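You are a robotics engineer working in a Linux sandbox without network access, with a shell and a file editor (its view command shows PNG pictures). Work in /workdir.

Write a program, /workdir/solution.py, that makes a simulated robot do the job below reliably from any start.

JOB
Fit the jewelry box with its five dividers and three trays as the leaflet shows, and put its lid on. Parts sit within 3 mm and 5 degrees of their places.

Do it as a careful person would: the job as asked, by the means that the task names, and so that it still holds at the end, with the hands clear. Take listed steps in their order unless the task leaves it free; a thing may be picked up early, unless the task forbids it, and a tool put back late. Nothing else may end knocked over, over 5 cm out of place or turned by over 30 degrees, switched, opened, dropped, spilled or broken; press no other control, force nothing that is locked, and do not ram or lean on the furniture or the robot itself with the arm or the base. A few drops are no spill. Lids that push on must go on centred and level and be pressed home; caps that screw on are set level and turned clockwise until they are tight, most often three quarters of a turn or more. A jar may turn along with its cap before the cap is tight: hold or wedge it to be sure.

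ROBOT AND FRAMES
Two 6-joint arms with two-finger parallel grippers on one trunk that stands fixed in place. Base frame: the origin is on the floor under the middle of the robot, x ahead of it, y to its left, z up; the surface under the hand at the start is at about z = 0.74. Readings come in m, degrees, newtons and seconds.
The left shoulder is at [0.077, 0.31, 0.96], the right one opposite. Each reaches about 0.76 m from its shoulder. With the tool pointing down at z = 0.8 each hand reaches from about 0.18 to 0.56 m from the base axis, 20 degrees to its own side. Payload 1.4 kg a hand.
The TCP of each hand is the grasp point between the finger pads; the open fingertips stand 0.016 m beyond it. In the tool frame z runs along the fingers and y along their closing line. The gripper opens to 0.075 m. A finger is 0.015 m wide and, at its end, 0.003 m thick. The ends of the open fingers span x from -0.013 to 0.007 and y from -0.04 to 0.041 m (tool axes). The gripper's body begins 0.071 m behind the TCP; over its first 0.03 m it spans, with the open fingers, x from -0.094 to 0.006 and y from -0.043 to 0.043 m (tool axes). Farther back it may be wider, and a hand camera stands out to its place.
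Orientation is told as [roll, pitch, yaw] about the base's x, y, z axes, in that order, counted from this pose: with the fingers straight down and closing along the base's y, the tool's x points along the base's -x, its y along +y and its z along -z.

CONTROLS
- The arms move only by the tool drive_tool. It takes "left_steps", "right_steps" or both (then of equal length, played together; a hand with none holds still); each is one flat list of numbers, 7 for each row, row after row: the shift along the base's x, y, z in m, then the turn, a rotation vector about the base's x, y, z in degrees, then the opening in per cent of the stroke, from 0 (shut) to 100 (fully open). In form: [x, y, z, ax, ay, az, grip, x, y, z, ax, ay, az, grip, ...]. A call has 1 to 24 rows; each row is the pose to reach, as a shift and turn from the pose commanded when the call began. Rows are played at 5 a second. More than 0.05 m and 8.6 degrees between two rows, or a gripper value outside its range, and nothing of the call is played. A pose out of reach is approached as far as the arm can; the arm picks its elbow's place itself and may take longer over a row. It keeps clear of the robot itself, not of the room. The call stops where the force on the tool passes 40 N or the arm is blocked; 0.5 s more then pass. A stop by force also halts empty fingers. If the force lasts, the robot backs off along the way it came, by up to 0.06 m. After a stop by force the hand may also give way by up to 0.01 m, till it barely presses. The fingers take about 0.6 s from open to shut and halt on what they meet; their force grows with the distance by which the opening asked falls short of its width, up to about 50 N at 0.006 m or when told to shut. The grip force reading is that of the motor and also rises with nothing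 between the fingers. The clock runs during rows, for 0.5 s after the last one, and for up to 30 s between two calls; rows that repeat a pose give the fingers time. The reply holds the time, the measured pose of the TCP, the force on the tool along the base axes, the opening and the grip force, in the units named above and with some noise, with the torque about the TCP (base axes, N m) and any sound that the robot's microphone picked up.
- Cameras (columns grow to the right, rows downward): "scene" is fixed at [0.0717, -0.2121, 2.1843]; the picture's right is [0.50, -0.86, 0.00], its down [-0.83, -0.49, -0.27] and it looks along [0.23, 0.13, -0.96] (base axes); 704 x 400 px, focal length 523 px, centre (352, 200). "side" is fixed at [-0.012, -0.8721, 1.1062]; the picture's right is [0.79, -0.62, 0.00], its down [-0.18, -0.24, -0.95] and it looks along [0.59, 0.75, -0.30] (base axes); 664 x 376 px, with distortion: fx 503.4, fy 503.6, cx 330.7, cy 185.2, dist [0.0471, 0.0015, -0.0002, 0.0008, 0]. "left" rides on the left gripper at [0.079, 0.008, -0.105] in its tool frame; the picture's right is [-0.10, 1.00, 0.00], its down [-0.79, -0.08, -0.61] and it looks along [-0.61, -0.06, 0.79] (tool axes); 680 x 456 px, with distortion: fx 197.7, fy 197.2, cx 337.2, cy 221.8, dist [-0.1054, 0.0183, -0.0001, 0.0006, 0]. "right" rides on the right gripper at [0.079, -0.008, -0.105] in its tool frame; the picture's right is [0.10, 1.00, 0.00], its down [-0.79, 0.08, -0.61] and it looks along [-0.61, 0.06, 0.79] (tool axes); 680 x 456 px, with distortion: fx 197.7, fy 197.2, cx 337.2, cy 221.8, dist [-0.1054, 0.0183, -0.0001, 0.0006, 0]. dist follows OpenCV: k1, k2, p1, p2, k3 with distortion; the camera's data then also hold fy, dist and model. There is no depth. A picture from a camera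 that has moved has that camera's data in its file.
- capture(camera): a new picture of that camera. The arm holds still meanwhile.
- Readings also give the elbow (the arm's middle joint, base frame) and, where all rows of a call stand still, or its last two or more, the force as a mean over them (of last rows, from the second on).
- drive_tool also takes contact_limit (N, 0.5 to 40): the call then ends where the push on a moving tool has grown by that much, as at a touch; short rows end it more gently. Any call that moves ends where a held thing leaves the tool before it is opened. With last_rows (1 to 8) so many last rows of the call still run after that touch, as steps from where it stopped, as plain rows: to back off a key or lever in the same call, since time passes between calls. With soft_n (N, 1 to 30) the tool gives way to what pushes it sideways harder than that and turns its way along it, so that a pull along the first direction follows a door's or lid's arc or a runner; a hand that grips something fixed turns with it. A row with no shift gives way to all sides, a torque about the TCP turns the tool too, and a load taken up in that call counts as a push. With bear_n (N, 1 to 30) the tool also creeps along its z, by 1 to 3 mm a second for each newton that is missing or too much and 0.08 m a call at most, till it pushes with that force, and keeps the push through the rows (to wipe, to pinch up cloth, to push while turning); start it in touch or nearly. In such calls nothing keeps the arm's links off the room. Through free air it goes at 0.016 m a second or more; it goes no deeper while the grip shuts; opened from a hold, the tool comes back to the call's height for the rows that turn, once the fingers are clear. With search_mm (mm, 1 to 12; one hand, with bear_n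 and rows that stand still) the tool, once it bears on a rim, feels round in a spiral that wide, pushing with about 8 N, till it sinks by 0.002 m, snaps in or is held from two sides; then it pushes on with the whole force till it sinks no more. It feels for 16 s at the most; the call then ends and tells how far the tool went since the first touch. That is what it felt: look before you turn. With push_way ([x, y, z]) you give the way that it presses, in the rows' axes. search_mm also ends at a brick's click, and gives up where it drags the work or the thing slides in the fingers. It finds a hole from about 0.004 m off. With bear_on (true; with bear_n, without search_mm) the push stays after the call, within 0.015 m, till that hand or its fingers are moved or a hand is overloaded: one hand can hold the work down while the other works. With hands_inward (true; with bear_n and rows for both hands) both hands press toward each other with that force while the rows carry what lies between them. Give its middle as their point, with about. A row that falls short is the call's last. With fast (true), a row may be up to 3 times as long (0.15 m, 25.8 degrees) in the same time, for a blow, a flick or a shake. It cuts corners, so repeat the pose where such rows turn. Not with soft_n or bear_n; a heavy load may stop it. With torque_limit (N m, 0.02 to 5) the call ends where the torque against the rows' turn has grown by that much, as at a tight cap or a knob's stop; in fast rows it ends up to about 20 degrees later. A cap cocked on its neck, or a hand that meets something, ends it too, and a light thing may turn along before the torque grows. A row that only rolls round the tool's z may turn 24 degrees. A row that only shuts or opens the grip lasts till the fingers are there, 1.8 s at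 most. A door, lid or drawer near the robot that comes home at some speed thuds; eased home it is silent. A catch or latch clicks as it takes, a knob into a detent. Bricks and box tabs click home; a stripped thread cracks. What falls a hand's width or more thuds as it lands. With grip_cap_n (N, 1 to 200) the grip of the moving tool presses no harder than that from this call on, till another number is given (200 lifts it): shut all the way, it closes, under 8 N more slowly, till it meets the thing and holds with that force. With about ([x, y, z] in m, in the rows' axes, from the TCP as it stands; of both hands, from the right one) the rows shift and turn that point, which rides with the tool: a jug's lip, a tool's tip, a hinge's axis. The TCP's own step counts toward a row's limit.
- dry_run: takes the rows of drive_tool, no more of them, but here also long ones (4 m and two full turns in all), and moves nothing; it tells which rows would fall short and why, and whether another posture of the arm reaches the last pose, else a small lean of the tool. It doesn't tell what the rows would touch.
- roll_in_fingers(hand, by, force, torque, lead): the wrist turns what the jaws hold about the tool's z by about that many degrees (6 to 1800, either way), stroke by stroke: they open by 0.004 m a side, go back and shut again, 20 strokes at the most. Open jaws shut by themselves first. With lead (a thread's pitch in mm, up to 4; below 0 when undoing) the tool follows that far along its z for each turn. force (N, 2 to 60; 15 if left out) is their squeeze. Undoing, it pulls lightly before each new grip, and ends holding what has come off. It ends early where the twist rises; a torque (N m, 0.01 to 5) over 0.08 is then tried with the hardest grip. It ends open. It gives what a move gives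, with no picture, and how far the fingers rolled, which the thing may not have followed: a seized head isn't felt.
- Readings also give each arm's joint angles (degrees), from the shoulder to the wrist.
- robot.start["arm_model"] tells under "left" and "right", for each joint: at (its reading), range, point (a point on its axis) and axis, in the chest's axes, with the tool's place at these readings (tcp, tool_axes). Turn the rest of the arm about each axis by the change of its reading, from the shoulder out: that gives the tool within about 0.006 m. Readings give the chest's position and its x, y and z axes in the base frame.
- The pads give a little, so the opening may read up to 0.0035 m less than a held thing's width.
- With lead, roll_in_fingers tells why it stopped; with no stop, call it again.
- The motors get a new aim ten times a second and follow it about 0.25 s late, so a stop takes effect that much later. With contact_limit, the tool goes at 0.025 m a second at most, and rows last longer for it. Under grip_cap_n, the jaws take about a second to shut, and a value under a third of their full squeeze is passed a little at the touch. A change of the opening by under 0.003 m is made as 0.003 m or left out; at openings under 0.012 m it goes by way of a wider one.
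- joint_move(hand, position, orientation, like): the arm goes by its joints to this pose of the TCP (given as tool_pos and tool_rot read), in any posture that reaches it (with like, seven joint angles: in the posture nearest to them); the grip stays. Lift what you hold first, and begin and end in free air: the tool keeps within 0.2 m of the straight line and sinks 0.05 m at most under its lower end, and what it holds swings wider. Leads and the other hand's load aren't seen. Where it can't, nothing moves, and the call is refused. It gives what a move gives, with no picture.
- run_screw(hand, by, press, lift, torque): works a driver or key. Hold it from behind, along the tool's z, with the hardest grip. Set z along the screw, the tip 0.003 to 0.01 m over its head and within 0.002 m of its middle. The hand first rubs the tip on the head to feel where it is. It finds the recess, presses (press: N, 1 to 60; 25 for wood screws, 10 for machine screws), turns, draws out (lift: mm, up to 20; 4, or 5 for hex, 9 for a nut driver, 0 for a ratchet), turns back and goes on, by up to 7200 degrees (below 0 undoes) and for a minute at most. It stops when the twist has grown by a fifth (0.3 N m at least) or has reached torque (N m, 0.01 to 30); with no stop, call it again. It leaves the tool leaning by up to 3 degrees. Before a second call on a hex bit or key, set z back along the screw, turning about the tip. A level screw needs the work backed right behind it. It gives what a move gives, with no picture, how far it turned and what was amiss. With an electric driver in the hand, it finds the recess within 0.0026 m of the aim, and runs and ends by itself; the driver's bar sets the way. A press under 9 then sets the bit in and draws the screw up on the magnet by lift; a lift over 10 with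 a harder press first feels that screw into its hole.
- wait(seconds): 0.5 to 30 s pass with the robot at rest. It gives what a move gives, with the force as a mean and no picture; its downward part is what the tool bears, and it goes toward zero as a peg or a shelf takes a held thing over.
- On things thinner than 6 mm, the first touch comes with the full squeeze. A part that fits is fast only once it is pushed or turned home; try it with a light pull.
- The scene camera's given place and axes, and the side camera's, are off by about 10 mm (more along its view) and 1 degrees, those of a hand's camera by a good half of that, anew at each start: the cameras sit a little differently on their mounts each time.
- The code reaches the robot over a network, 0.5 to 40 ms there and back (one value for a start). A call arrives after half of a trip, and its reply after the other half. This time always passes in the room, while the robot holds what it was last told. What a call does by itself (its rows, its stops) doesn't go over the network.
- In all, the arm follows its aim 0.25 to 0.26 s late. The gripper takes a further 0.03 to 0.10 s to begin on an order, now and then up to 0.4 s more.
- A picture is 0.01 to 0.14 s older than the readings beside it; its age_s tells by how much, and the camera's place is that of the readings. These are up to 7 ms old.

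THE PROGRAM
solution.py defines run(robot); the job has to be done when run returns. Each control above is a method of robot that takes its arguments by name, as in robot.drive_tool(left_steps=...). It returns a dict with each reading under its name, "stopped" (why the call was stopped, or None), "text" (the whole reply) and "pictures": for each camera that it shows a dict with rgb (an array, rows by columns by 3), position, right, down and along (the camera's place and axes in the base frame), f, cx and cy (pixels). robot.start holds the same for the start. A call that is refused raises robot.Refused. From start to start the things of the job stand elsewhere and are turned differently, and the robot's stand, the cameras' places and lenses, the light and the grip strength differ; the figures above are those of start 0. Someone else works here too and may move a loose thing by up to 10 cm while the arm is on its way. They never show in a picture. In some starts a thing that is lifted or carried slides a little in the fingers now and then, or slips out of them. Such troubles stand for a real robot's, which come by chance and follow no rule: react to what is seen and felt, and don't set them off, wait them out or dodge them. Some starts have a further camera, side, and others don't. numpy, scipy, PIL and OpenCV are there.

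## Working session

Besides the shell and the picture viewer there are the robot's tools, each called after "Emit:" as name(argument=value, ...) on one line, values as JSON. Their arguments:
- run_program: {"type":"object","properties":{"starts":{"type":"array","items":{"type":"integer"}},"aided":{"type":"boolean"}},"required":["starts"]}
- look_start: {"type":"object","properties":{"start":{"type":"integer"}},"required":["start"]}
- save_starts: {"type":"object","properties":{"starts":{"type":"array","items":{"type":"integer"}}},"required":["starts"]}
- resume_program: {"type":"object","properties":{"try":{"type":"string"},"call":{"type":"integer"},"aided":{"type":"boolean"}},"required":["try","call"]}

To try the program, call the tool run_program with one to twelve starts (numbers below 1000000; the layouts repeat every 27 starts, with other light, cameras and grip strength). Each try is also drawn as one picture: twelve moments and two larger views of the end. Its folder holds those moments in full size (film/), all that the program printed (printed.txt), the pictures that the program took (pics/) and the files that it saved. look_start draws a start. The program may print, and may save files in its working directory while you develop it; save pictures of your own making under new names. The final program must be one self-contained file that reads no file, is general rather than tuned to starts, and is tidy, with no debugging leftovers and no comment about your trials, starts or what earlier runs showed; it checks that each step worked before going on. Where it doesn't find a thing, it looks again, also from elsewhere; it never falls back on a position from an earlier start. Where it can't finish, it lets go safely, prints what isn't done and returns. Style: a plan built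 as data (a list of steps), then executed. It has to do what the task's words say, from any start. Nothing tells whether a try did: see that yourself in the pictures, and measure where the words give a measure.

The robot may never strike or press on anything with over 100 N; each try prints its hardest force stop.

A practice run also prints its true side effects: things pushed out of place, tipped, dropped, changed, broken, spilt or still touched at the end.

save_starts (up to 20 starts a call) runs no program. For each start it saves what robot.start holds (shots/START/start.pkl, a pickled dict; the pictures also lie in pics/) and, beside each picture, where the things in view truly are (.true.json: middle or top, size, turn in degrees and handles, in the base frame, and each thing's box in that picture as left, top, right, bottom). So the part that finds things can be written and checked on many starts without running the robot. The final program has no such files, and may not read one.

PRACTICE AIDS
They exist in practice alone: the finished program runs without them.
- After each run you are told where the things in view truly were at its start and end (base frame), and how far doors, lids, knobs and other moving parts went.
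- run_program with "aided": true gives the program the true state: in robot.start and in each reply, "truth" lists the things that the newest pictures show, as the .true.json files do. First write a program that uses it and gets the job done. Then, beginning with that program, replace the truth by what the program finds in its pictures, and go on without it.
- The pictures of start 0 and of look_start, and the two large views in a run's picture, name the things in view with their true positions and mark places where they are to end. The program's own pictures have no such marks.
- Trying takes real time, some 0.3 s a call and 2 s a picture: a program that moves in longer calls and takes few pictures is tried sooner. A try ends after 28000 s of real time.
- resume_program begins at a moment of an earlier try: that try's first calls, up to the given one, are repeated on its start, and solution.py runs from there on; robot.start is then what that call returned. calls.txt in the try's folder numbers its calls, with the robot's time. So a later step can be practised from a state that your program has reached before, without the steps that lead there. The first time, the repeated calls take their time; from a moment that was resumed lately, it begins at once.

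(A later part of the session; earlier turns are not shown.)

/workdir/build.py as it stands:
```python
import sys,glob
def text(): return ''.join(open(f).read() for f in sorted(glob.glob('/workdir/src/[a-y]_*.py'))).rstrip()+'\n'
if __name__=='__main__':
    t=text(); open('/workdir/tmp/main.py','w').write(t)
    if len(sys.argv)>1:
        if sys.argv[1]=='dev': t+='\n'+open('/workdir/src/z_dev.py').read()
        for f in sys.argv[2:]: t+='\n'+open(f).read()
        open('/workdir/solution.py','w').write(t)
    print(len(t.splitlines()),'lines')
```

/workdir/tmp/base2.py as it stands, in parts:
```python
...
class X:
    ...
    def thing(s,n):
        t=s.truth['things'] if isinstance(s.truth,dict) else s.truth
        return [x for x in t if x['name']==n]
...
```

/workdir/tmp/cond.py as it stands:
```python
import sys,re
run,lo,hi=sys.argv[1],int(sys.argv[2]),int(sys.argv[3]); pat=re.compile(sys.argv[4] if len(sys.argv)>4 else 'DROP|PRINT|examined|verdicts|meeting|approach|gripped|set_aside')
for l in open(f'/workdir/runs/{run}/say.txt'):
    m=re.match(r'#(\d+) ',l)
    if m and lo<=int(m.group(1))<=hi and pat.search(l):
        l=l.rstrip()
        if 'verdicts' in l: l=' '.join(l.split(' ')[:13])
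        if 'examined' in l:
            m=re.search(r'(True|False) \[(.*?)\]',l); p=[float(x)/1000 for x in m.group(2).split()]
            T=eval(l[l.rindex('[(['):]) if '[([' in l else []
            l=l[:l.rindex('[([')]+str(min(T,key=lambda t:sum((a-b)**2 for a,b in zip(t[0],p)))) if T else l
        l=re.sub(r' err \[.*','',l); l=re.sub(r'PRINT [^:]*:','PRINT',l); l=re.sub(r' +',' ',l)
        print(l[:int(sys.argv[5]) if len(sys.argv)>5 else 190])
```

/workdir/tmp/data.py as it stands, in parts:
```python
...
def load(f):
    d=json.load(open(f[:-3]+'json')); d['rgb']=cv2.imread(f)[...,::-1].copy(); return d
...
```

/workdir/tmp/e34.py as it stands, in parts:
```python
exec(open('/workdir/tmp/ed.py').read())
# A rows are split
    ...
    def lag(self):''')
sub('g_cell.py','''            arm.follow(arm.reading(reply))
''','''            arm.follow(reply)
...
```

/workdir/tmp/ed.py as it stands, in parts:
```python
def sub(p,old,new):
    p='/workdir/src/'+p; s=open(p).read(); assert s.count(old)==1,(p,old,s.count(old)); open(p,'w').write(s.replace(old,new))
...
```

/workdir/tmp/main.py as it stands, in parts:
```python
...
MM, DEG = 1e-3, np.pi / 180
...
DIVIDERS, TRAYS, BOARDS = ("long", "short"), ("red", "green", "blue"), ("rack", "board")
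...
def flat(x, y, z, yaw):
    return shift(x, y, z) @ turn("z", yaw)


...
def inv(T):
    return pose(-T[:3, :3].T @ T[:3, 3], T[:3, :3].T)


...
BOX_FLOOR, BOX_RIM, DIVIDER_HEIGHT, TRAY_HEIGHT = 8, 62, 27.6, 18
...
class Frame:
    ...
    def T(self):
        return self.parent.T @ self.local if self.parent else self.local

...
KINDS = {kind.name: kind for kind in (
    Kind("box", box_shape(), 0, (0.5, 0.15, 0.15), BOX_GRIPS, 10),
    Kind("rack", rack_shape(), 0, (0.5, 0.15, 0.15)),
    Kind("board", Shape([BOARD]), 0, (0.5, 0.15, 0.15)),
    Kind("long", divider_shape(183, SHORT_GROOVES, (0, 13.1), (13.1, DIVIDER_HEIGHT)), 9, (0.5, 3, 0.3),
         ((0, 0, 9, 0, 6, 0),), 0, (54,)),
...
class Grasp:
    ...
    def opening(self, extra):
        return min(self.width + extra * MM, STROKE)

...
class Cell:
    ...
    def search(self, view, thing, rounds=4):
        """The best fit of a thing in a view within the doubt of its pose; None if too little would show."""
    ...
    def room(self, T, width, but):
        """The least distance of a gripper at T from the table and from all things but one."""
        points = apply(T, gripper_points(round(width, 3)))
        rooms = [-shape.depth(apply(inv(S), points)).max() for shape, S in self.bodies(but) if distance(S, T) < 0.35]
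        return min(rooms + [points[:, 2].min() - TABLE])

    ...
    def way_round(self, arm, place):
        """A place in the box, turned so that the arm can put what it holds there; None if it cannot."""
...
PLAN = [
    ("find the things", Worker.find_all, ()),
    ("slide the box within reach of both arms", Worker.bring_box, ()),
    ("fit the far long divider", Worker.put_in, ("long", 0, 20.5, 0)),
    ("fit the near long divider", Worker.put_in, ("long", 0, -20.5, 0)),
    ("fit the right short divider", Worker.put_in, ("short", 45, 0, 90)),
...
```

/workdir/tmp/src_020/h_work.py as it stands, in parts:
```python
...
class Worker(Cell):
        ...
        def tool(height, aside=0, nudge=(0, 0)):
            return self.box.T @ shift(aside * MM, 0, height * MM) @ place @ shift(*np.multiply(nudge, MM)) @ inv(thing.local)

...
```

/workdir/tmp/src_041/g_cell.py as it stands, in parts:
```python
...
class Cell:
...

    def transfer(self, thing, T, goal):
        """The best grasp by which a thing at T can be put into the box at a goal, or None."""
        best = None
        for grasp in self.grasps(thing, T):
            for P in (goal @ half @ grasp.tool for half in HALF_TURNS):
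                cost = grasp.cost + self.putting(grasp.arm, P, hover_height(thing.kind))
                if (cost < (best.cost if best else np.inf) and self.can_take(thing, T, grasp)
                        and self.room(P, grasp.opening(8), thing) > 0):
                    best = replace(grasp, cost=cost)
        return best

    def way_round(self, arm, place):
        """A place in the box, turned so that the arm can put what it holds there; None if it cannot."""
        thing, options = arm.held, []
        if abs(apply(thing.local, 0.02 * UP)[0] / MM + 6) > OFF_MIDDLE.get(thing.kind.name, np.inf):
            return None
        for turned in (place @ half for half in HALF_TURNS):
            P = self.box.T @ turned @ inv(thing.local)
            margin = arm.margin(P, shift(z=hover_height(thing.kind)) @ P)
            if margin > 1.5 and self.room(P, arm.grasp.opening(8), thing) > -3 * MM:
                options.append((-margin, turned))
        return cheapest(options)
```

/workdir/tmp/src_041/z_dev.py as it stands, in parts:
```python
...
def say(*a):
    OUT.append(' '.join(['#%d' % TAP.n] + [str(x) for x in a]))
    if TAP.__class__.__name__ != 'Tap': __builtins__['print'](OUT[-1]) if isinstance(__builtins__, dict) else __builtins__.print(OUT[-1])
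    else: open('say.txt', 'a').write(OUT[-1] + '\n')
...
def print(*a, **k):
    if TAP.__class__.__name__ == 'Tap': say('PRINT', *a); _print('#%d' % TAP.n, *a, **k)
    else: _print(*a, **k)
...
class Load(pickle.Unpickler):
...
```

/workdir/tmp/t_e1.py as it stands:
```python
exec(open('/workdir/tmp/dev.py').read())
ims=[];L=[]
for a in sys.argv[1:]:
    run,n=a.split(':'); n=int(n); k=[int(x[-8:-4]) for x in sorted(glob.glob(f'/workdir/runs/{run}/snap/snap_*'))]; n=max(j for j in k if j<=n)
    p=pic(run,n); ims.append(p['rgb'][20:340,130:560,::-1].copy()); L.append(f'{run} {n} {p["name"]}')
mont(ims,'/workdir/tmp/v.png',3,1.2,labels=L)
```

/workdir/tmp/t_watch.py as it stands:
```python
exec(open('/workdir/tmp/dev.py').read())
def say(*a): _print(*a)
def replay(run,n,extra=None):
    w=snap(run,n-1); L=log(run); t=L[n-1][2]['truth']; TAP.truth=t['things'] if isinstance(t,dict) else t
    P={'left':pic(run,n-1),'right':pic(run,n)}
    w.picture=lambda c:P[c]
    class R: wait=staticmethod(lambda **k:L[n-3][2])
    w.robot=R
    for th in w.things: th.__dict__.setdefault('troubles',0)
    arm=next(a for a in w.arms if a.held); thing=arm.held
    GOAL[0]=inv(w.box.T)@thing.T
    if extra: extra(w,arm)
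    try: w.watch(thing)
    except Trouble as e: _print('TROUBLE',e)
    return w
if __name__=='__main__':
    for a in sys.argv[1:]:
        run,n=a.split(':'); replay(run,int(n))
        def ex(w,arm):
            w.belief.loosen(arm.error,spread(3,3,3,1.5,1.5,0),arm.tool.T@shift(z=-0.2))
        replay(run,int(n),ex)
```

View /workdir/runs/043_start21/pics/000_scene.png

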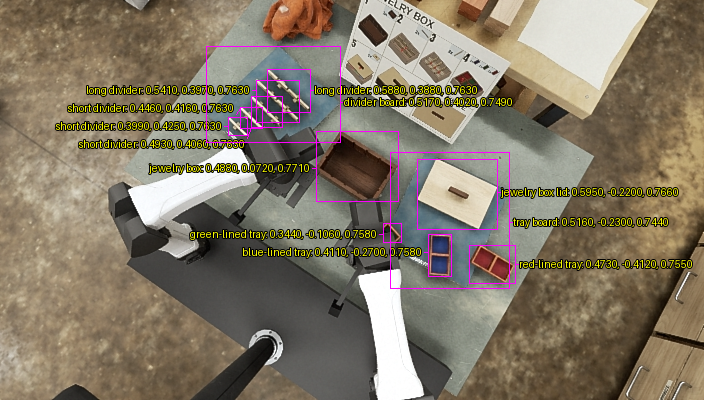

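```bash
cd /workdir; python - <<'E'
import glob,re
rows=[]
for f in sorted(glob.glob('runs/03[789]_*/say.txt')+glob.glob('runs/042_*/say.txt')):
    L=open(f).read().splitlines(); cur=None
    for i,l in enumerate(L):
        m=re.search(r"==== put_in \('(\w+)'",l)
        if m: cur=m.group(1); W=[]
        if ' watch ' in l and cur:
            m=re.search(r'rel \[(.*?)\]( ERR \[(.*?)\])?',l); W.append((l.split()[0],[float(x) for x in m.group(1).replace('-',' -').split()],m.group(3)))
        if ' truth ' in l and cur in('red','green','blue'):
            t=eval(l.split('truth',1)[1]); x=[y for y in t if y[0].startswith(cur)]
            rows.append((f.split('/')[1],cur,W[-1][0],W[-2][1][:2],W[-1][1][:2],x[0][1:3] if x else None,len(W)))
import numpy as np
for k in('red','green','blue'):
    R=[r for r in rows if r[1]==k]
    a=np.array([r[3]+r[4] for r in R]); print(k,len(R),'held',a[:,:2].mean(0).round(2),a[:,:2].std(0).round(2),'after',a[:,2:].mean(0).round(2),a[:,2:].std(0).round(2), 'truth',np.mean([abs(r[5][0]) for r in R if r[5]]).round(2))
    for r in R:
        if abs(r[4][0])>1.4: print('   ',r)
E
python tmp/cond.py 042_start188 640 720 '.' 250 | grep -A30 "'blue'" | head -30
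```

```text
red 46 held [0.33 0.53] [0.7  0.33] after [0.32 0.58] [0.71 0.35] truth 58.2
    ('038_start165', 'red', '#590', [1.6, 0.9], [1.7, 0.8], (-57.8, 2.1), 6)
    ('042_start190', 'red', '#588', [1.4, 0.8], [1.7, 0.9], (-57.9, 1.1), 6)
green 45 held [0.36 0.17] [0.69 0.5 ] after [0.48 0.18] [0.81 0.53] truth 0.55
    ('037_start143', 'green', '#638', [1.5, 0.8], [1.5, 0.8], (1.0, 1.0), 6)
    ('038_start155', 'green', '#668', [1.5, 0.7], [1.7, 0.7], (1.2, 0.8), 6)
    ('038_start161', 'green', '#630', [1.5, 0.4], [1.7, 0.5], (2.0, 0.3), 6)
    ('038_start166', 'green', '#657', [1.2, -0.2], [2.0, -0.4], (1.0, 0.2), 6)
    ('042_start190', 'green', '#786', [1.8, 0.3], [2.1, 0.0], (2.0, -0.3), 9)
blue 45 held [0.07 0.07] [0.61 0.46] after [0.06 0.08] [0.61 0.48] truth 59.12
```

```bash
cd /workdir; python tmp/cond.py 042_start190 586 612 '.' 250 | head; python tmp/t_e1.py 042_start190:642 042_start190:643 042_start190:653 042_start190:654 042_start190:699 042_start190:700
```

```text
#588 watch R:red 0.91/508/s2 L:box 0.94/450/s0 R:box 0.88/320/s2 L:red 0.96/104/s1 rel [ 1.7 0.9 0.5 -0.2 -0.5 0.2] ERR [ 0. -0.2 0.5]
#588 truth [('long ', -0.1, 20.4, 22.0, 0), ('long ', 0.1, -20.4, 22.0, 0), ('short', 45.9, 0.2, 22.0, 0), ('short', 0.0, 0.0, 22.0, 0), ('short', -44.7, 0.5, 22.0, 0), ('red-l', -57.9, 1.1, 45.0, 0)]
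#588 ==== put_in ('green', -0.3, 0, 0, (3, 2)) t=565 real=878
#588 approach green left pitch 40 roll 0 w 4.0 cost 7.0 [684.1 12.7 745.2] 64
#593 look L:green 0.96/322/s3
#596 look L:green 0.98/341/s1
#606 look L:green 0.90/173/s2
#607 gripped w 2.9 miss [-0.8 2.1 -0.4 -0.2 -0.2 0. ]
#611 look L:green 0.96/128/s1
#611 hold [ 0.7 -0.2 -0.1 -1.1 -0.5 -0.5] w 2.9
```

View /workdir/tmp/v.png

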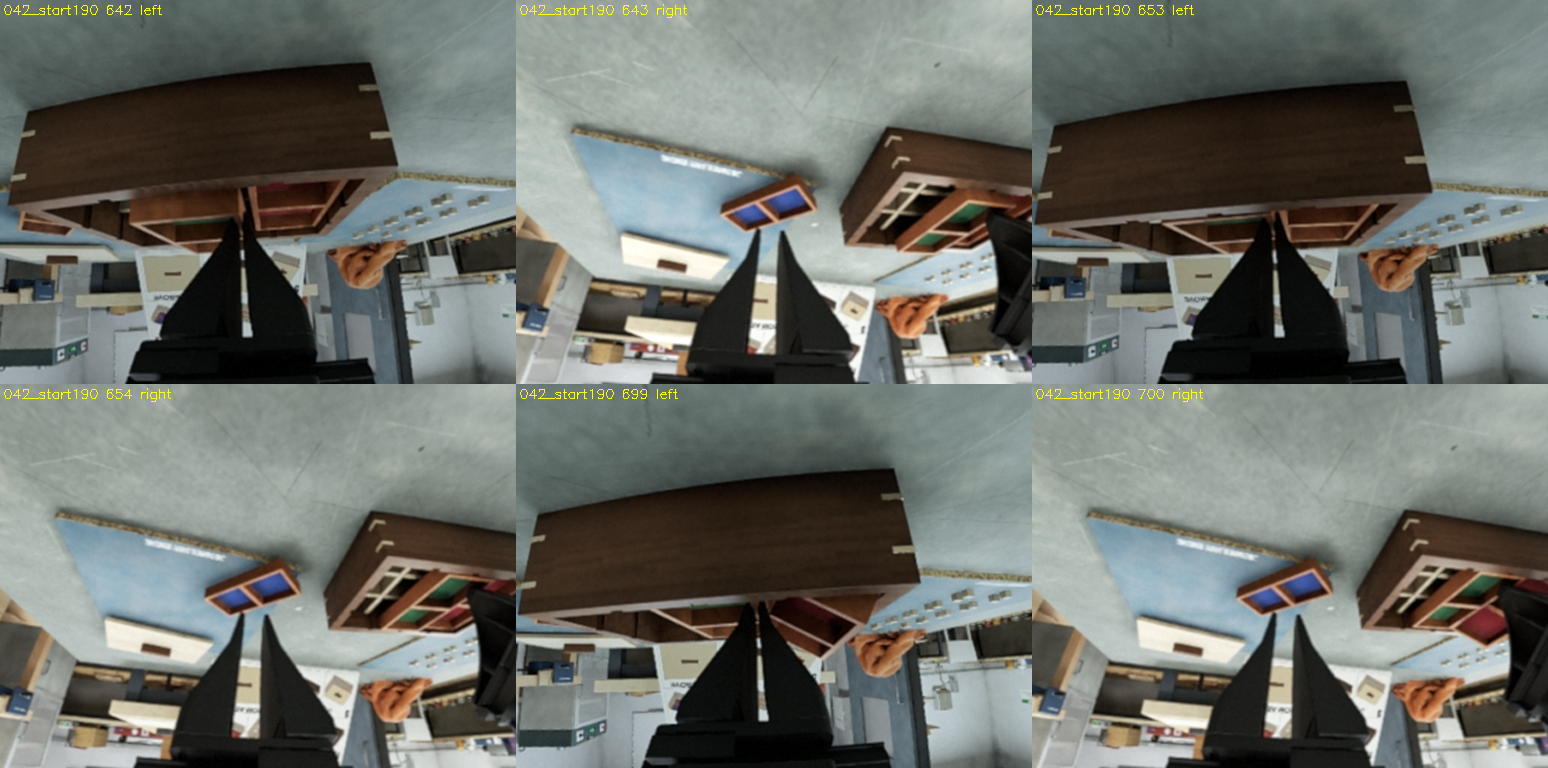

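```bash
cd /workdir; python build.py; cat > tmp/t_room.py <<'E'
exec(open('/workdir/tmp/dev.py').read())
rows=[]
for f in sorted(sum((glob.glob(f'/workdir/runs/{r}_*/snap/seat_*') for r in sys.argv[1:]),[])):
    w=Load(open(f,'rb')).load(); arm=[a for a in w.arms if a.held][0]; t=arm.held
    k=2+sum(x.place is not None for x in w.things); name,x,y,yaw=PLAN[k][2][:4]
    if name!=t.kind.name: continue
    place=flat(x*MM,y*MM,(BOX_RIM-KINDS[name].ledges[0])*MM,yaw); pl=w.way_round(arm,place)
    if pl is None: print('none',f); continue
    P=w.box.T@pl@inv(t.local)
    r=[w.room(P,arm.grasp.opening(e),t)/MM for e in (0,4,8)]
    rows.append((name,f.split('/')[3],f[-8:-4],arm.grasp.width/MM,np.arccos(-arm.grasp.tool[2,2])/DEG,r))
for name in ('long','short','red','green','blue','lid'):
    R=[r for r in rows if r[0]==name]; a=np.array([r[5] for r in R])
    print(name,len(R),'pct',np.percentile(a.min(1),[0,2,10,50]))
    for r in R:
        if min(r[5])<0.3 or r[3]==4: print('    ',r[1],r[2],'w%.0f p%.0f'%r[3:5],np.array(r[5]))
E
python tmp/t_room.py 037 038 039 042 | head -120
```

```text
1996 lines
long 98 pct [4.1 4.9 5.1 5.5]
short 144 pct [-1.2 -0.9 -0.4  0.8]
     037_start143 0227 w6 p0 [-0.7 -0.7 -0.7]
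     037_start143 0317 w6 p0 [0.3 0.3 0.3]
     037_start143 0407 w6 p0 [-0.9 -0.9 -0.9]
     037_start144 0320 w6 p0 [-0.7 -0.7 -0.7]
     037_start144 0412 w6 p0 [-0.9 -0.9 -0.9]
     037_start145 0312 w6 p0 [0.3 0.3 0.3]
     037_start146 0862 w6 p0 [-0.1 -0.1 -0.1]
     037_start146 0963 w6 p0 [-0.2 -0.2 -0.2]
     037_start147 0361 w6 p0 [-0.2 -0.3 -0.3]
     037_start148 0387 w6 p0 [-0.1 -0.1 -0.1]
     037_start148 0476 w6 p0 [-0.7 -0.8 -0.8]
     037_start150 0290 w6 p0 [-0.3 -0.3 -0.3]
     037_start150 0379 w6 p0 [-0.4 -0.4 -0.4]
     037_start150 0485 w6 p0 [-0.3 -0.3 -0.3]
     037_start151 0418 w6 p0 [0.2 0.2 0.2]
     038_start155 0234 w6 p0 [-0.8 -0.9 -0.9]
     038_start155 0444 w6 p0 [0.1 0.1 0.1]
     038_start157 0260 w6 p0 [0.3 0.3 0.2]
     038_start157 0350 w6 p0 [ 0. -0. -0.]
     038_start160 0226 w6 p0 [0.2 0.1 0.1]
     038_start160 0316 w6 p0 [-0.1 -0.2 -0.2]
     038_start161 0228 w6 p0 [0.1 0.1 0.1]
     038_start161 0317 w6 p0 [-0.2 -0.3 -0.3]
     038_start164 0266 w6 p0 [-0.3 -0.4 -0.4]
     038_start165 0349 w6 p0 [-0.3 -0.3 -0.3]
     038_start166 0248 w6 p0 [0.3 0.2 0.2]
     039_start167 0302 w6 p0 [ 0.  0. -0.]
     039_start167 0526 w6 p0 [-0. -0. -0.]
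     039_start168 0865 w6 p20 [-0.1 -0.1 -0.1]
     039_start169 0369 w6 p0 [-0.5 -0.5 -0.5]
     039_start169 0506 w6 p0 [-0.6 -0.6 -0.6]
     039_start170 0277 w6 p0 [0.3 0.3 0.3]
     039_start170 0490 w6 p0 [-0.3 -0.3 -0.3]
     039_start171 0373 w6 p0 [-0.3 -0.4 -0.4]
     039_start171 0506 w6 p0 [0.3 0.3 0.3]
     039_start173 0325 w6 p0 [0.3 0.3 0.2]
     039_start175 0514 w6 p0 [-1.2 -1.2 -1.2]
     039_start177 0322 w6 p0 [-0. -0. -0.]
     039_start177 0414 w6 p0 [-1.  -1.1 -1.1]
     039_start178 0363 w6 p0 [0.1 0.1 0.1]
     042_start179 0566 w6 p0 [0.2 0.2 0.2]
     042_start180 0309 w6 p0 [-0.9 -0.9 -0.9]
     042_start181 0420 w6 p0 [-0.4 -0.4 -0.4]
     042_start182 0325 w6 p0 [-0.1 -0.1 -0.1]
     042_start184 0408 w6 p0 [-0.1 -0.1 -0.1]
     042_start187 0226 w6 p0 [0.1 0.1 0.1]
     042_start188 0230 w6 p0 [-0.3 -0.3 -0.3]
     042_start188 0410 w6 p0 [-0.5 -0.5 -0.6]
     042_start189 0413 w6 p0 [-0.1 -0.1 -0.1]
red 48 pct [4.9 5.1 5.8 7. ]
     038_start158 0514 w4 p15 [6.3 6.4 6.4]
     038_start165 0534 w4 p10 [6.2 5.9 6. ]
     042_start185 0572 w4 p15 [5.7 5.2 5.2]
green 55 pct [-1.8 -1.7  5.8  6.9]
     037_start143 0584 w4 p25 [8.9 8.8 7.7]
     038_start155 0616 w4 p45 [4.1 4.1 4.1]
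     038_start163 0605 w4 p40 [-1.6 -1.7 -0.4]
     042_start182 0587 w4 p45 [4.4 4.4 4.4]
     042_start190 0611 w4 p40 [-1.8 -1.4  0.5]
     042_start190 0709 w4 p40 [-1.6 -1.3  0.7]
blue 45 pct [5.3 5.5 6.9 8. ]
lid 47 pct [14.8 14.9 15.8 17.7]
```

```bash
cd /workdir; python - <<'E'
exec(open('/workdir/tmp/ed.py').read())
sub('g_cell.py','''    def transfer(self, thing, T, goal):''','''    def room_inside(self, thing, grasp, P):
        """The room that a hand has at the pose P in the box, both while it holds a thing and as it lets go."""
        return min(self.room(P, grasp.opening(extra), thing) for extra in (0, 8))

    def transfer(self, thing, T, goal):''')
sub('g_cell.py','and self.room(P, grasp.opening(8), thing) > 0):','and self.room_inside(thing, grasp, P) > 0):')
sub('g_cell.py','''        thing, options = arm.held, []
        if abs(''','''        thing, options = arm.held, []
        least = -3 * MM if thing.kind.name in DIVIDERS else 0   # between dividers the fingers' hull is too wide
        if abs(''')
sub('g_cell.py','self.room(P, arm.grasp.opening(8), thing) > -3 * MM:','self.room_inside(thing, arm.grasp, P) > least:')
E
python tmp/cond.py 042_start180 560 660 '.' 200 | head -30;  python tmp/cond.py 042_start180 790 1151 '.' 230 | head -90
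```

```text
#561 look L:green 0.94/228/s4 L:box 0.93/245/s1
#564 look L:green 0.88/159/s3 L:box 0.88/215/s1
#576 look L:green?- L:box 0.94/148/s2
#576 PRINT the green is not where it was
#584 look R:box 0.95/539/s0
#587 look R:box 0.90/439/s0
#590 look R:box 0.99/452/s1
#590 verdicts 9 2 272/0.96(r0 p-15 z757) 272/0.96(r0 p-15 z757) 272/0.96(r0 p-15 z757)
#592 look R:green 0.96/440/s0
#592 examined green at [415. -97.5] True [416.6 -96.5 756.7] tilt 15 ['R:green 0.96/440/s0'] ERR [ 0.1 -0.3 -0.5] ([0.418, -0.099, 0.757], 15)
#592 survey box(387,50,-77) rack(538,394,-92) board(517,-236,95) green(417,-99,100) blue(437,-425,109) lid(655,-308,107)
#592 ==== put_in ('green', -0.3, 0, 0, (3, 2)) t=598 real=938
#592 approach green left pitch 10 roll 0 w 6.0 cost 0.0 [417. -98.8 748. ] 100
#597 look L:green 0.97/265/s1 L:box 0.93/233/s0
#600 look L:green 0.86/131/s3 L:box 0.90/206/s1
#611 look L:green?- L:box 0.85/151/s1
#611 PRINT the green is not where it was
#619 look R:box 0.90/404/s0
#622 look R:box 0.83/482/s1
#625 look R:box 0.91/281/s0
#625 verdicts 9 2 242/0.98(r0 p-14 z757) 241/0.98(r0 p-14 z757) 240/0.98(r0 p-14 z757)
#627 look R:green 0.99/394/s0
#627 examined green at [415. -97.5] True [418.1 -96.2 756.7] tilt 14 ['R:green 0.99/394/s0'] ERR [-0.2 -0.6 -0.5] ([0.418, -0.099, 0.757], 15)
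#627 survey box(388,50,-77) rack(539,394,-92) board(517,-235,95) green(418,-98,100) blue(437,-425,109) lid(655,-308,107)
#627 ==== put_in ('green', -0.3, 0, 0, (3, 2)) t=662 real=1013
#627 approach green left pitch 0 roll 0 w 6.0 cost 0.7 [418.4 -98.4 748. ] 100
#632 look L:green 0.94/307/s1 L:box 0.95/212/s0
#635 look L:green 0.89/237/s1 L:box 0.93/202/s1
#646 look L:green 0.79/113/s2>0.79/113/s0 L:box 0.87/155/s2
#647 gripped w 5.0 miss [-0.2 1.7 0.2 -0. -0. -0.2]
#801 look R:lid 0.82/315/s0
#802 gripped w 59.6 miss [-1.7 -1.5 1.3 0.1 -0.2 0.1]
#806 look R:lid 0.77/293/s0>0.79/293/s0
#806 hold [ 2.2 -0.2 -1.7 -0. 0.1 0.1] w 59.6
#809 look L:box 0.88/389/s0
#813 watch R:lid 0.84/287/s0 L:box 0.60/177/s0>0.79/170/s0 L:lid 0.99/196/s1 rel [ 1.6 -6.2 21.4 -2.5 -0.1 0.7] ERR [ 0.5 -1.2 1.3]
#822 watch R:lid 0.82/245/s0 L:box 0.75/109/s1>0.81/177/s5 L:lid 0.97/173/s1 rel [-0.9 0.2 14.5 0.2 -0. -0. ] ERR [ 0.1 -0.1 0.5]
#829 watch R:lid 0.83/292/s0 L:box 0.80/126/s1 L:lid 0.97/191/s2 rel [ 0.2 0.4 7. 0.4 -0. 0.2] ERR [ 1.2 -0. -0. ]
#839 lower False 10 -0.7,0.5,3.0|0.2 f7.8 ; -1.3,0.4,3.1|0.2 f5.8 ; 0.0,1.4,3.4|-0.1 f-0.6 ; 0.2,1.4,3.2|-0.1 f1.6 ; 0.1,1.2,2.9|-0.1 f4.5 ; 0.1,1.2,2.8|-0.1 f5.4 ; -0.1,1.1,3.0|-0.0 f6.9 F [ 0.2 -1.7 4.3]
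#842 watch R:lid 0.85/288/s0 L:box 0.80/137/s0 L:lid 0.97/143/s0 rel [-0.5 1.1 3.2 0.3 0.1 0. ] ERR [0.5 0.8 0.2]
#851 watch R:lid 0.82/249/s2 L:box 0.67/178/s0>0.81/177/s3 L:lid 0.97/167/s5 rel [-0.4 -1.2 14.2 0. -1.2 0. ] ERR [-0.6 -0.3 0.2]
#857 watch R:lid 0.85/289/s0 L:box 0.77/142/s1>0.92/145/s2 L:lid 0.94/195/s7 rel [ 0.3 -3.3 11.4 0.2 -0.5 0.2] ERR [-0.6 -2.2 3.4]
#863 lower False 6 3.9,2.7,12.0|0.0 f0.0 ; 4.3,2.0,8.6|0.0 f4.0 F [0.2 0.2 2.2]
#870 lower False 7 -4.0,-1.7,10.9|0.5 f1.8 ; -1.7,-2.5,3.5|0.1 f2.5 ; -1.2,-1.8,3.3|-0.0 f5.0 ; -0.7,-1.2,2.9|0.2 f5.5 ; -0.5,-1.1,2.8|0.2 f4.5 ; -0.3,-1.2,3.7|0.2 f5.4 ; -0.3,-1.1,4.0|0.2 f5.5 F [-5.3 -0.4 3.7]
#873 watch R:lid 0.87/277/s0 L:box 0.84/141/s1 L:lid 0.98/190/s2 rel [-1.9 -3.8 6.1 0.1 -0.2 0.2] ERR [-3.1 -4.6 5.1]
#883 watch R:lid 0.85/245/s0 L:box 0.77/152/s1>0.83/152/s0 L:lid 0.96/165/s1 rel [-0.5 -0.8 13.8 -0.3 -0.1 -0.2] ERR [-4.8 -5.8 5.8]
#886 lower False 3 1.6,1.2,11.4|-0.4 f2.0 ; 1.8,1.5,10.9|-0.4 f4.5 F [-0.3 2.5 2.9]
#889 watch R:lid 0.85/243/s2 L:box 0.78/179/s1>0.81/179/s0 L:lid 0.95/164/s1 rel [ 1.2 1.5 11.1 0.3 -0.1 -0.5] ERR [-3.6 -5.7 6.1]
#894 lower False 5 0.6,1.2,11.2|-0.4 f3.7 ; 0.5,0.6,10.7|0.1 f1.1 ; 1.0,1.0,10.4|0.1 f3.4 ; 1.3,1.2,10.7|0.0 f5.8 ; 0.9,1.2,10.9|0.1 f3.6 F [-2.1 0.3 2. ]
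#897 watch R:lid 0.82/259/s0 L:box 0.84/149/s1 L:lid 1.00/164/s0 rel [ 0.9 1.2 11.2 0.2 -0.3 -0.1] ERR [-4.9 -5.7 6.2]
#907 watch R:lid 0.85/249/s0 L:box 0.71/174/s0>0.85/142/s0 L:lid 0.95/191/s1 rel [-0.7 -0.9 14.7 -0.2 0.2 -0. ] ERR [-4.6 -5. 7.7]
#909 lower False 2 -0.6,-0.3,12.8|-0.1 f2.1 ; 0.4,0.8,12.1|-0.2 f4.1 F [-0.1 0.8 2. ]
#912 watch R:lid 0.82/247/s2 L:box 0.80/121/s0>0.83/121/s0 L:lid 0.95/166/s0 rel [ 0.2 0.9 12.4 0. 0.1 -0.2] ERR [-5.2 -5. 6.4]
#915 lower False 3 2.3,-1.2,14.1|0.3 f0.4 ; 3.2,-0.3,13.8|0.2 f1.8 F [ 0.3 -0.1 0.2]
#924 lower False 9 -4.1,-3.1,6.9|-0.1 f1.7 ; -2.7,-1.8,6.8|-0.1 f2.4 ; -2.4,-1.9,6.6|-0.1 f9.8 ; -2.0,-1.6,6.7|-0.1 f9.4 ; -0.5,-0.1,6.9|0.3 f2.6 ; -0.4,-0.1,6.9|0.3 f3.0 ; -0.6,-0.1,7.0|0.2 f3.1 F [-3.6 -1.6 2.5]
#927 watch R:lid 0.84/288/s1 L:box 0.86/108/s2 L:lid 0.99/148/s0 rel [-3.9 -4. 6.8 -0.3 0. 0.2] ERR [-5.1 -4.6 6.8]
#936 watch R:lid 0.86/247/s0 L:box 0.74/122/s2>0.83/99/s0 L:lid 0.97/174/s1 rel [-0.3 -1.9 12.3 -0.7 0. 0.3] ERR [-5.3 -5.7 6.3]
#938 lower False 2 -0.1,-0.9,12.0|0.2 f1.1 ; 0.3,0.3,11.4|0.1 f8.0 F [-0.9 2.7 6. ]
#941 watch R:lid 0.82/259/s0 L:box 0.76/104/s1>0.82/104/s1 L:lid 1.00/160/s0 rel [ 0.1 0.5 11.2 -0.1 -0. 0. ] ERR [-4.4 -5.6 6.2]
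#946 lower False 5 0.1,0.7,11.4|0.0 f6.7 ; 0.2,1.0,11.6|-0.1 f3.7 ; 0.1,0.9,11.7|-0.1 f3.3 ; 0.2,1.0,11.7|-0.1 f2.5 ; 0.2,0.9,11.5|-0.1 f3.4 F [0.3 1.6 1.4]
#949 watch R:lid 0.84/245/s1 L:box 0.81/103/s0 L:lid 0.95/163/s0 rel [-0.1 0.7 11.1 -0.2 0. -0.2] ERR [-4.8 -6.3 6.1]
#958 watch R:lid 0.81/253/s0 L:box 0.76/116/s0>0.77/118/s1 L:lid 0.99/176/s2 rel [ 1.4 -0.6 13.6 -0.7 -0.3 -0.2] ERR [-5.1 -6.1 6.6]
#961 lower False 3 -0.5,0.2,12.0|-0.1 f0.3 ; -0.2,0.2,11.5|-0.1 f3.9 F [0. 1. 1.8]
#964 watch R:lid 0.81/266/s0 L:box 0.76/104/s0>0.78/104/s0 L:lid 0.98/161/s1 rel [-0.1 0.6 11.4 -0.1 0. -0. ] ERR [-5.6 -5.3 6.4]
#968 lower False 4 3.5,-1.2,14.1|0.2 f0.4 ; 2.9,-1.0,13.4|0.2 f1.9 F [-1.2 -2.5 2.6]
#974 lower False 6 -7.1,-2.9,15.3|0.1 f1.9 ; -4.7,-1.0,9.4|-0.4 f3.2 ; -4.4,-1.0,9.4|-0.2 f3.0 ; -3.9,-1.1,9.5|0.0 f3.3 ; -3.4,-0.5,10.0|-0.0 f4.6 ; -3.3,0.0,10.3|-0.0 f6.1 F [-6.1 -2.3 7. ]
#977 watch R:lid 0.88/279/s3 L:box 0.70/122/s1>0.79/123/s7 L:lid 1.00/190/s1 rel [-3.7 -0.7 10.4 -0.2 0.2 0.4] ERR [-4.7 -5.5 5.4]
#986 watch R:lid 0.82/250/s1 L:box 0.64/136/s0>0.76/121/s1 L:lid 0.96/187/s0 rel [ 1.4 -2.2 12.6 -0.6 -0.1 -0.1] ERR [-5.6 -5.6 6.6]
#988 lower False 2 1.0,-1.0,11.6|-0.2 f-0.6 ; 0.5,-0.8,11.4|-0.2 f3.2 F [-0.4 1.5 1.3]
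#991 watch R:lid 0.83/280/s1 L:box 0.74/103/s0>0.79/104/s0 L:lid 1.00/161/s0 rel [ 0.5 -0.4 11.2 -0.1 0.2 -0.2] ERR [-5.9 -6.1 6.2]
#996 lower False 5 1.1,0.4,11.0|-0.3 f2.8 ; 1.2,0.5,11.0|-0.3 f3.0 ; 1.5,0.5,11.0|-0.0 f1.8 ; 1.5,0.5,10.8|0.0 f6.6 ; 1.1,0.4,10.9|0.1 f4.6 F [-1.3 -1.5 2.7]
#999 watch R:lid 0.83/262/s1 L:box 0.77/105/s0>0.84/105/s0 L:lid 0.96/161/s0 rel [ 1. 0.1 10.7 0.2 -0.1 0. ] ERR [-5.5 -5.6 5.7]
#1009 watch R:lid 0.84/248/s0 L:box 0.81/105/s0 L:lid 0.98/163/s0 rel [ 0.6 -0.2 12.4 -0.2 -0.1 -0.1] ERR [-5.9 -5.8 6.4]
#1012 lower False 3 -0.1,0.7,10.7|-0.1 f0.2 ; 0.1,1.0,10.4|-0.1 f7.7 F [-0.3 2.1 5.8]
#1015 watch R:lid 0.79/262/s3>0.84/262/s0 L:box 0.76/112/s0>0.79/112/s0 L:lid 0.97/164/s2 rel [ 0.4 1.6 10.1 0.2 0.2 -0.2] ERR [-5.2 -5.3 5.1]
#1017 lower False 2 2.1,-3.0,13.1|0.2 f-1.0 ; 1.9,-2.8,13.2|0.4 f1.8 F [0.2 0.4 0.7]
#1027 lower False 10 -4.7,-4.7,7.3|-0.2 f0.7 ; -3.3,-3.3,6.6|-0.2 f1.9 ; -2.9,-3.2,6.2|-0.0 f2.4 ; -1.9,-2.5,4.7|0.3 f6.3 ; -1.9,-1.6,4.8|0.4 f4.8 ; -2.2,-0.6,5.6|0.3 f2.7 ; -2.1,-0.5,5.2|0.3 f5.0 F [-2.3 0.4 2.9]
#1030 watch R:lid 0.86/291/s2 L:box 0.89/92/s1 L:lid 1.00/176/s0 rel [ 1.7 1.8 4.9 -0.8 0.5 0.2] ERR [1.6 1. 4.9]
#1031 PRINT the lid does not pass the rim
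#1035 survey box(398,47,-77) rack(540,395,-92) board(518,-235,96)
#1035 ==== put_in ('lid', 0, 0, 0) t=1058 real=1587
#1037 look R:lid 0.86/293/s1
#1037 hold [ 2.9 0.2 -2.4 0.1 2.7 0.1] w 59.6
#1040 look L:box 0.90/339/s2
#1045 watch R:lid 0.86/292/s0 L:lid 0.99/174/s1 L:box 0.64/138/s1>0.76/126/s0 rel [ 4.1 -6.5 22.5 -0.6 -0.6 0.6] ERR [ 1.3 -0.5 0.5]
#1053 watch R:lid 0.87/280/s0 L:lid 0.99/190/s0 L:box 0.69/59/s3>0.83/87/s0 rel [-2.2 -3.5 13.7 -0.8 -0.2 -1.6] ERR [-1.7 -1.3 0.7]
#1057 watch R:lid 0.88/289/s0 L:lid 0.96/190/s0 L:box 1.00/69/s8 rel [-2.1 -2.1 10. 0.1 -0.5 0.2] ERR [-1. -1.4 1. ]
#1069 lower False 12 -0.4,-0.1,4.4|0.0 f2.5 ; -0.1,0.1,4.1|0.1 f5.1 ; -0.1,0.1,4.1|0.1 f4.8 ; -0.1,0.1,4.0|0.1 f4.6 ; -0.0,0.4,4.1|0.1 f4.1 ; -0.2,0.3,4.4|0.1 f1.8 ; -0.1,0.1,4.0|0.1 f4.2 F [-1. 0.7 1.5]
#1072 watch R:lid 0.85/289/s0 L:box 0.86/118/s1 L:lid 0.99/181/s0 rel [ 0.7 0.8 4.2 0.3 -0.3 0.4] ERR [ 0.3 -0.2 0.2]
#1081 watch R:lid 0.87/250/s0 L:box 0.69/141/s0>0.87/109/s0 L:lid 0.98/194/s0 rel [ 1.9 -1.9 13.7 -1. -0.2 -0.4] ERR [ 0.1 -0.2 0.7]
#1088 watch R:lid 0.87/291/s0 L:box 0.83/121/s0 L:lid 1.00/191/s0 rel [ 0.3 -0.2 7.9 -0.2 0.3 -0.1] ERR [ 0.4 -0.1 0.9]
#1103 lower False 7 -2.1,1.5,9.1|-0.5 f4.0 ; -2.2,1.6,2.3|-0.3 f3.8 ; -1.7,2.0,1.8|-0.3 f4.0 ; -1.4,2.4,2.4|-0.4 f1.1 ; -1.4,2.2,2.3|-0.3 f3.9 ; -0.8,1.9,2.0|-0.2 f5.1 ; -0.6,1.1,1.7|0.0 f5.4 F [-3.6 -0.2 3.2]
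#1106 watch R:lid 0.91/272/s3 L:box 0.84/129/s0 L:lid 0.99/143/s0 rel [-0.1 0. 2. -0.6 -0.4 0.7] ERR [-0.2 0.2 1. ]
#1106 lower False 0 F 0
#1109 watch R:lid 0.87/283/s0 L:box 0.81/141/s0 L:lid 0.99/148/s0 rel [-0.1 -0. 2.1 -0.7 -0.4 0.6] ERR [-0.2 0.2 1.1]
#1109 wiggle
#1110 lower False 0 F [-0.6 1.9 4.5]
#1113 watch R:lid 0.88/294/s0 L:box 0.87/139/s0 L:lid 1.00/157/s0 rel [ 0.2 -0.2 2.7 -0.8 -0.2 0.8] ERR [0.2 0.1 0.7]
#1114 wiggle
#1117 lower False 2 -3.1,-5.3,6.3|1.0 f2.1 ; -3.0,-4.7,5.9|0.8 f5.7 F [-1.2 0.5 3.5]
#1120 watch R:lid 0.84/297/s0 L:box 0.89/95/s0 L:lid 0.99/182/s1 rel [-3.1 -4.7 6. -1.5 0.7 0.9] ERR [ 0. -0.9 1. ]
#1120 wiggle
#1124 lower False 3 0.5,-1.0,3.4|0.0 f3.6 ; 0.9,-0.6,2.9|-0.1 f4.7 F [-1.5 -1.3 2.5]
#1127 watch R:lid 0.88/295/s1 L:box 0.79/137/s0>0.82/137/s0 L:lid 1.00/166/s0 rel [ 1. -0.9 2.8 -1.1 -0.3 -0. ] ERR [-0.1 -0.3 0.8]
#1128 wiggle
#1130 lower False 1 0.2,-2.7,5.2|0.1 f4.7 F [0.8 3.4 2.5]
#1133 watch R:lid 0.88/302/s0 L:box 0.91/95/s0 L:lid 0.99/186/s1 rel [-0.3 -3.6 4.6 -1.6 -0.2 0.2] ERR [ 0.2 -1.1 1.6]
#1133 wiggle
#1138 lower False 4 -0.5,-1.0,1.9|0.2 f3.2 ; 0.5,0.4,0.6|-0.0 f4.9 F [-2.1 1.2 2.7]
#1141 watch R:lid 0.89/236/s1 L:box 0.82/139/s0 L:lid 0.98/136/s1 rel [ 0.5 0.6 1. 0.4 -0.4 -0. ] ERR [0.3 0.5 1. ]
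#1148 watch L:box 0.67/140/s0>0.88/142/s1 L:lid 0.98/238/s5 R:lid 0.92/278/s1 R:box 0.99/108/s11 rel [-0. -0.9 2.4 0.1 -0.1 -0.3] ERR [-0. -1. 2.4]
#1148 truth [('long ', -0.3, 19.6, 22.0, 0), ('long ', 0.0, -20.6, 22.0, 0), ('short', 45.1, -0.9, 22.0, 0), ('short', -0.0, 0.0, 22.0, 0), ('short', -45.4, -0.0, 22.0, 0), ('red-l', -58.7, 0.2, 45.0, 0), ('green', -0.2, -1.0, 45.
#1151 PRINT done
#1151 PRINT end t=1200 real=1785
```

```bash
cd /workdir; python build.py; cat tmp/t_w3.py; python tmp/t_e1.py 042_start180:809 042_start180:812 042_start180:813 042_start180:856 042_start180:872 042_start180:896; python tmp/cond.py 042_start187 313 700 'PRINT|approach|gripped|hold|meeting|examined|set_aside|watch|===' 200| head -50
```

```text
2001 lines
import sys; A=sys.argv[1:]; sys.argv=sys.argv[:1]
exec(open('/workdir/tmp/t_watch.py').read())
for a in A:
    run,n=a.split(':'); replay(run,int(n))
#313 PRINT the left arm stopped: stopped in row 4 (left hand): the held thing left the tool; the commanded pose is now the measured one
#330 examined short at [490. 385.] True [496.7 386.2 757.1] tilt 111 ['L:short 1.00/70/s0'] ERR [-0.6 -0.9 -0.3] ([0.493, 0.386, 0.758], 122)
#330 ==== put_in ('short', 0, 0, 90) t=381 real=612
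#330 approach short left pitch 0 roll 0 w 6.0 cost 0.0 [563.7 384. 748.9] 90
#348 gripped w 5.4 miss [-2. -0.6 0.7 -0.5 -0.1 -0.2]
#352 hold [ 1.9 0. -0.6 0.1 -0.1 -0.1] w 5.4
#361 watch L:short 1.00/28/s0 L:box 0.96/511/s3 R:box 0.94/385/s0 R:short 0.97/107/s0 rel [-7.4 1.2 80.2 -0.5 1.2 0.6] ERR [-0.1 -0.6 -0. ]
#372 watch L:short 1.00/34/s0 L:box 0.95/485/s1 R:box 0.90/388/s1 R:short 0.94/97/s0 rel [ 0.3 0.7 63.2 0. -0. -0.1] ERR [ 0.3 -0.3 0. ]
#378 watch L:short 1.00/28/s0 L:box 0.95/477/s2 R:box 0.89/410/s1 R:short 0.94/115/s0 rel [-0.1 -0.5 57.5 0.2 0. -0.2] ERR [-0. -0.6 0.3]
#388 watch L:short 1.00/28/s0 L:box 0.94/472/s1 R:box 0.87/410/s0 R:short 0.94/147/s0 rel [ 0.4 0.5 46.9 0.2 0. 0. ] ERR [ 0.4 -0.6 0.7]
#417 watch L:short?- L:box 0.94/442/s0 R:box 0.82/395/s0 R:short 0.63/93/s0>0.66/93/s0 rel [ 0.6 0.5 0.4 -0.1 -0.1 -0.1] ERR [ 0.6 -0.5 0.2]
#423 watch R:box 0.84/503/s0 L:box 0.96/484/s1 R:short 0.78/151/s0>0.78/151/s0 L:short 1.00/68/s0 rel [ 0.3 0.4 0.3 0.1 0.4 -0.1] ERR [ 0.4 -0.6 0.1]
#423 ==== put_in ('short', -45, 0, 90) t=466 real=756
#423 approach short left pitch 120 roll 0 w 27.0 cost 0.0 [509.4 386.2 764.4] 90
#442 gripped w 5.4 miss [-1.3 -0.1 3.6 -0.1 -0.1 -0.2]
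#446 hold [ 3.4 0. -11.1 0.9 1. 0.2] w 5.4
#446 meeting left [ 392.4 -16. 1000. ] [ 21.7 30.6 119.6 -58.2 22.7 88.4] taker [ 18.5 18.7 141.4 -70.1 23.5 90. ] gap 86
#450 approach short right pitch 5 roll 0 w 6.0 cost 0.1 [342.8 -0.3 997.1] 1
#483 gripped w 5.4 miss [-0.2 -1.8 -1. 0.8 -0.2 0.3]
#491 hold [-1.6 -0.1 4.2 -0.3 -1. -0. ] w 5.1
#491 set_aside short
#494 hold [-1.4 0.1 6.7 -0.3 0.9 -0.2] w 5.1
#509 approach short left pitch 0 roll 6 w 6.0 cost 1.4 [ 301.1 -201.9 740.3] 46
#516 approach short left pitch 15 roll -9 w 6.0 cost 3.3 [ 300.5 -202.1 740.5] 46
#535 gripped w 5.4 miss [ 0.7 2.1 -0.9 0. -0. 0. ]
#539 hold [-0.6 0. 1.1 1.6 0.3 -0.8] w 5.4
#546 watch L:short 0.77/32/s1>0.85/38/s1 L:box 0.98/532/s5 R:box?- R:short?- rel [ 8.8 -10.7 84.3 -2.2 -1.2 -0.6] ERR [ 0.3 -0.5 1.1]
#556 watch L:short 0.94/42/s1 L:box 0.98/522/s2 R:box?- R:short?- rel [-1.6 0.7 64.6 0.6 0.7 0.2] ERR [ 0.6 -1.6 2.4]
#564 watch L:short 1.00/32/s1 L:box 0.97/517/s0 R:box?- R:short?- rel [-0.3 1.1 58.1 0.5 0.4 0.1] ERR [-0.2 -1.2 2.9]
#574 watch L:short 1.00/30/s0 L:box 0.97/513/s0 R:box?- R:short?- rel [-0.2 1.3 57.4 0.7 0.3 -0.2] ERR [-0.1 -2.1 3.2]
#586 watch L:short 1.00/30/s0 L:box 0.98/519/s0 R:box?- R:short?- rel [ 0. -0.8 61.7 0.2 0.1 0. ] ERR [ 0.1 -2. 3.5]
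#592 watch L:short 1.00/32/s0 L:box 0.97/505/s1 R:box?- R:short?- rel [-0.5 -0.6 58.4 0.2 -0.1 0.2] ERR [-0.5 -1.8 4.2]
#603 watch L:short 1.00/32/s1 L:box 0.93/501/s0 R:box?- R:short?- rel [-0.1 -1.7 48.3 0.2 -0. 0.1] ERR [-0.1 -2. 4.1]
#627 watch L:short?- L:box 0.96/439/s1 R:box?- R:short?- rel [-0.2 -1.8 4.7 -0.2 0. 0.4] ERR [-0.2 -3. 4.5]
#631 watch L:short?- L:box 0.94/434/s0 R:box?- R:short?- rel [-0.1 -1.8 4.4 -0.2 -0.2 0.4] ERR [-0.2 -3. 4.2]
#641 watch L:short?- L:box 0.94/437/s6 R:box?- R:short?- rel [-0.5 -1.8 4.8 0.2 -0.1 0. ] ERR [-0.5 -3. 4.6]
#645 watch L:short?- L:box 0.94/434/s0 R:box?- R:short?- rel [-0.3 -1.8 4.6 0. 0.1 -0.5] ERR [-0.2 -2. 4.4]
#654 watch L:short?- L:box 0.94/433/s1 R:box?- R:short?- rel [-0.1 -1.8 4.6 -0.1 -0. 0.1] ERR [-0.1 -2. 4.4]
#658 watch L:short?- L:box 0.95/437/s1 R:box?- R:short?- rel [-0.3 -1.8 4.5 -0.2 -0.1 0.4] ERR [-0.3 -3. 4.3]
#668 watch L:short?- L:box 0.94/438/s0 R:box?- R:short?- rel [-0.5 -1.8 4.3 -0.2 0.1 0. ] ERR [-0.5 -3. 4.1]
#672 watch L:short?- L:box 0.95/436/s1 R:box?- R:short?- rel [-0.4 -1.9 4.2 -0.4 0.2 -0.3] ERR [-0.3 -3. 4. ]
#674 PRINT the short does not go down
#677 ==== put_in ('short', -45, 0, 90) t=761 real=1200
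#679 hold [-0.7 0.3 -2.5 0.7 -2.9 -0.2] w 5.4
#687 watch L:short 0.95/32/s0 L:box 0.97/541/s0 R:box 0.92/509/s0 R:short 1.00/67/s3 rel [ 0.2 3.8 76.6 -0.9 0.1 -0.4] ERR [-0.6 1.4 0.4]
#698 watch L:short 0.95/33/s0 L:box 0.96/540/s0 R:box 0.93/425/s0 R:short 0.95/109/s0 rel [-0.5 1.5 62.3 0.3 0.2 0.2] ERR [-0.3 0.8 0.1]
```

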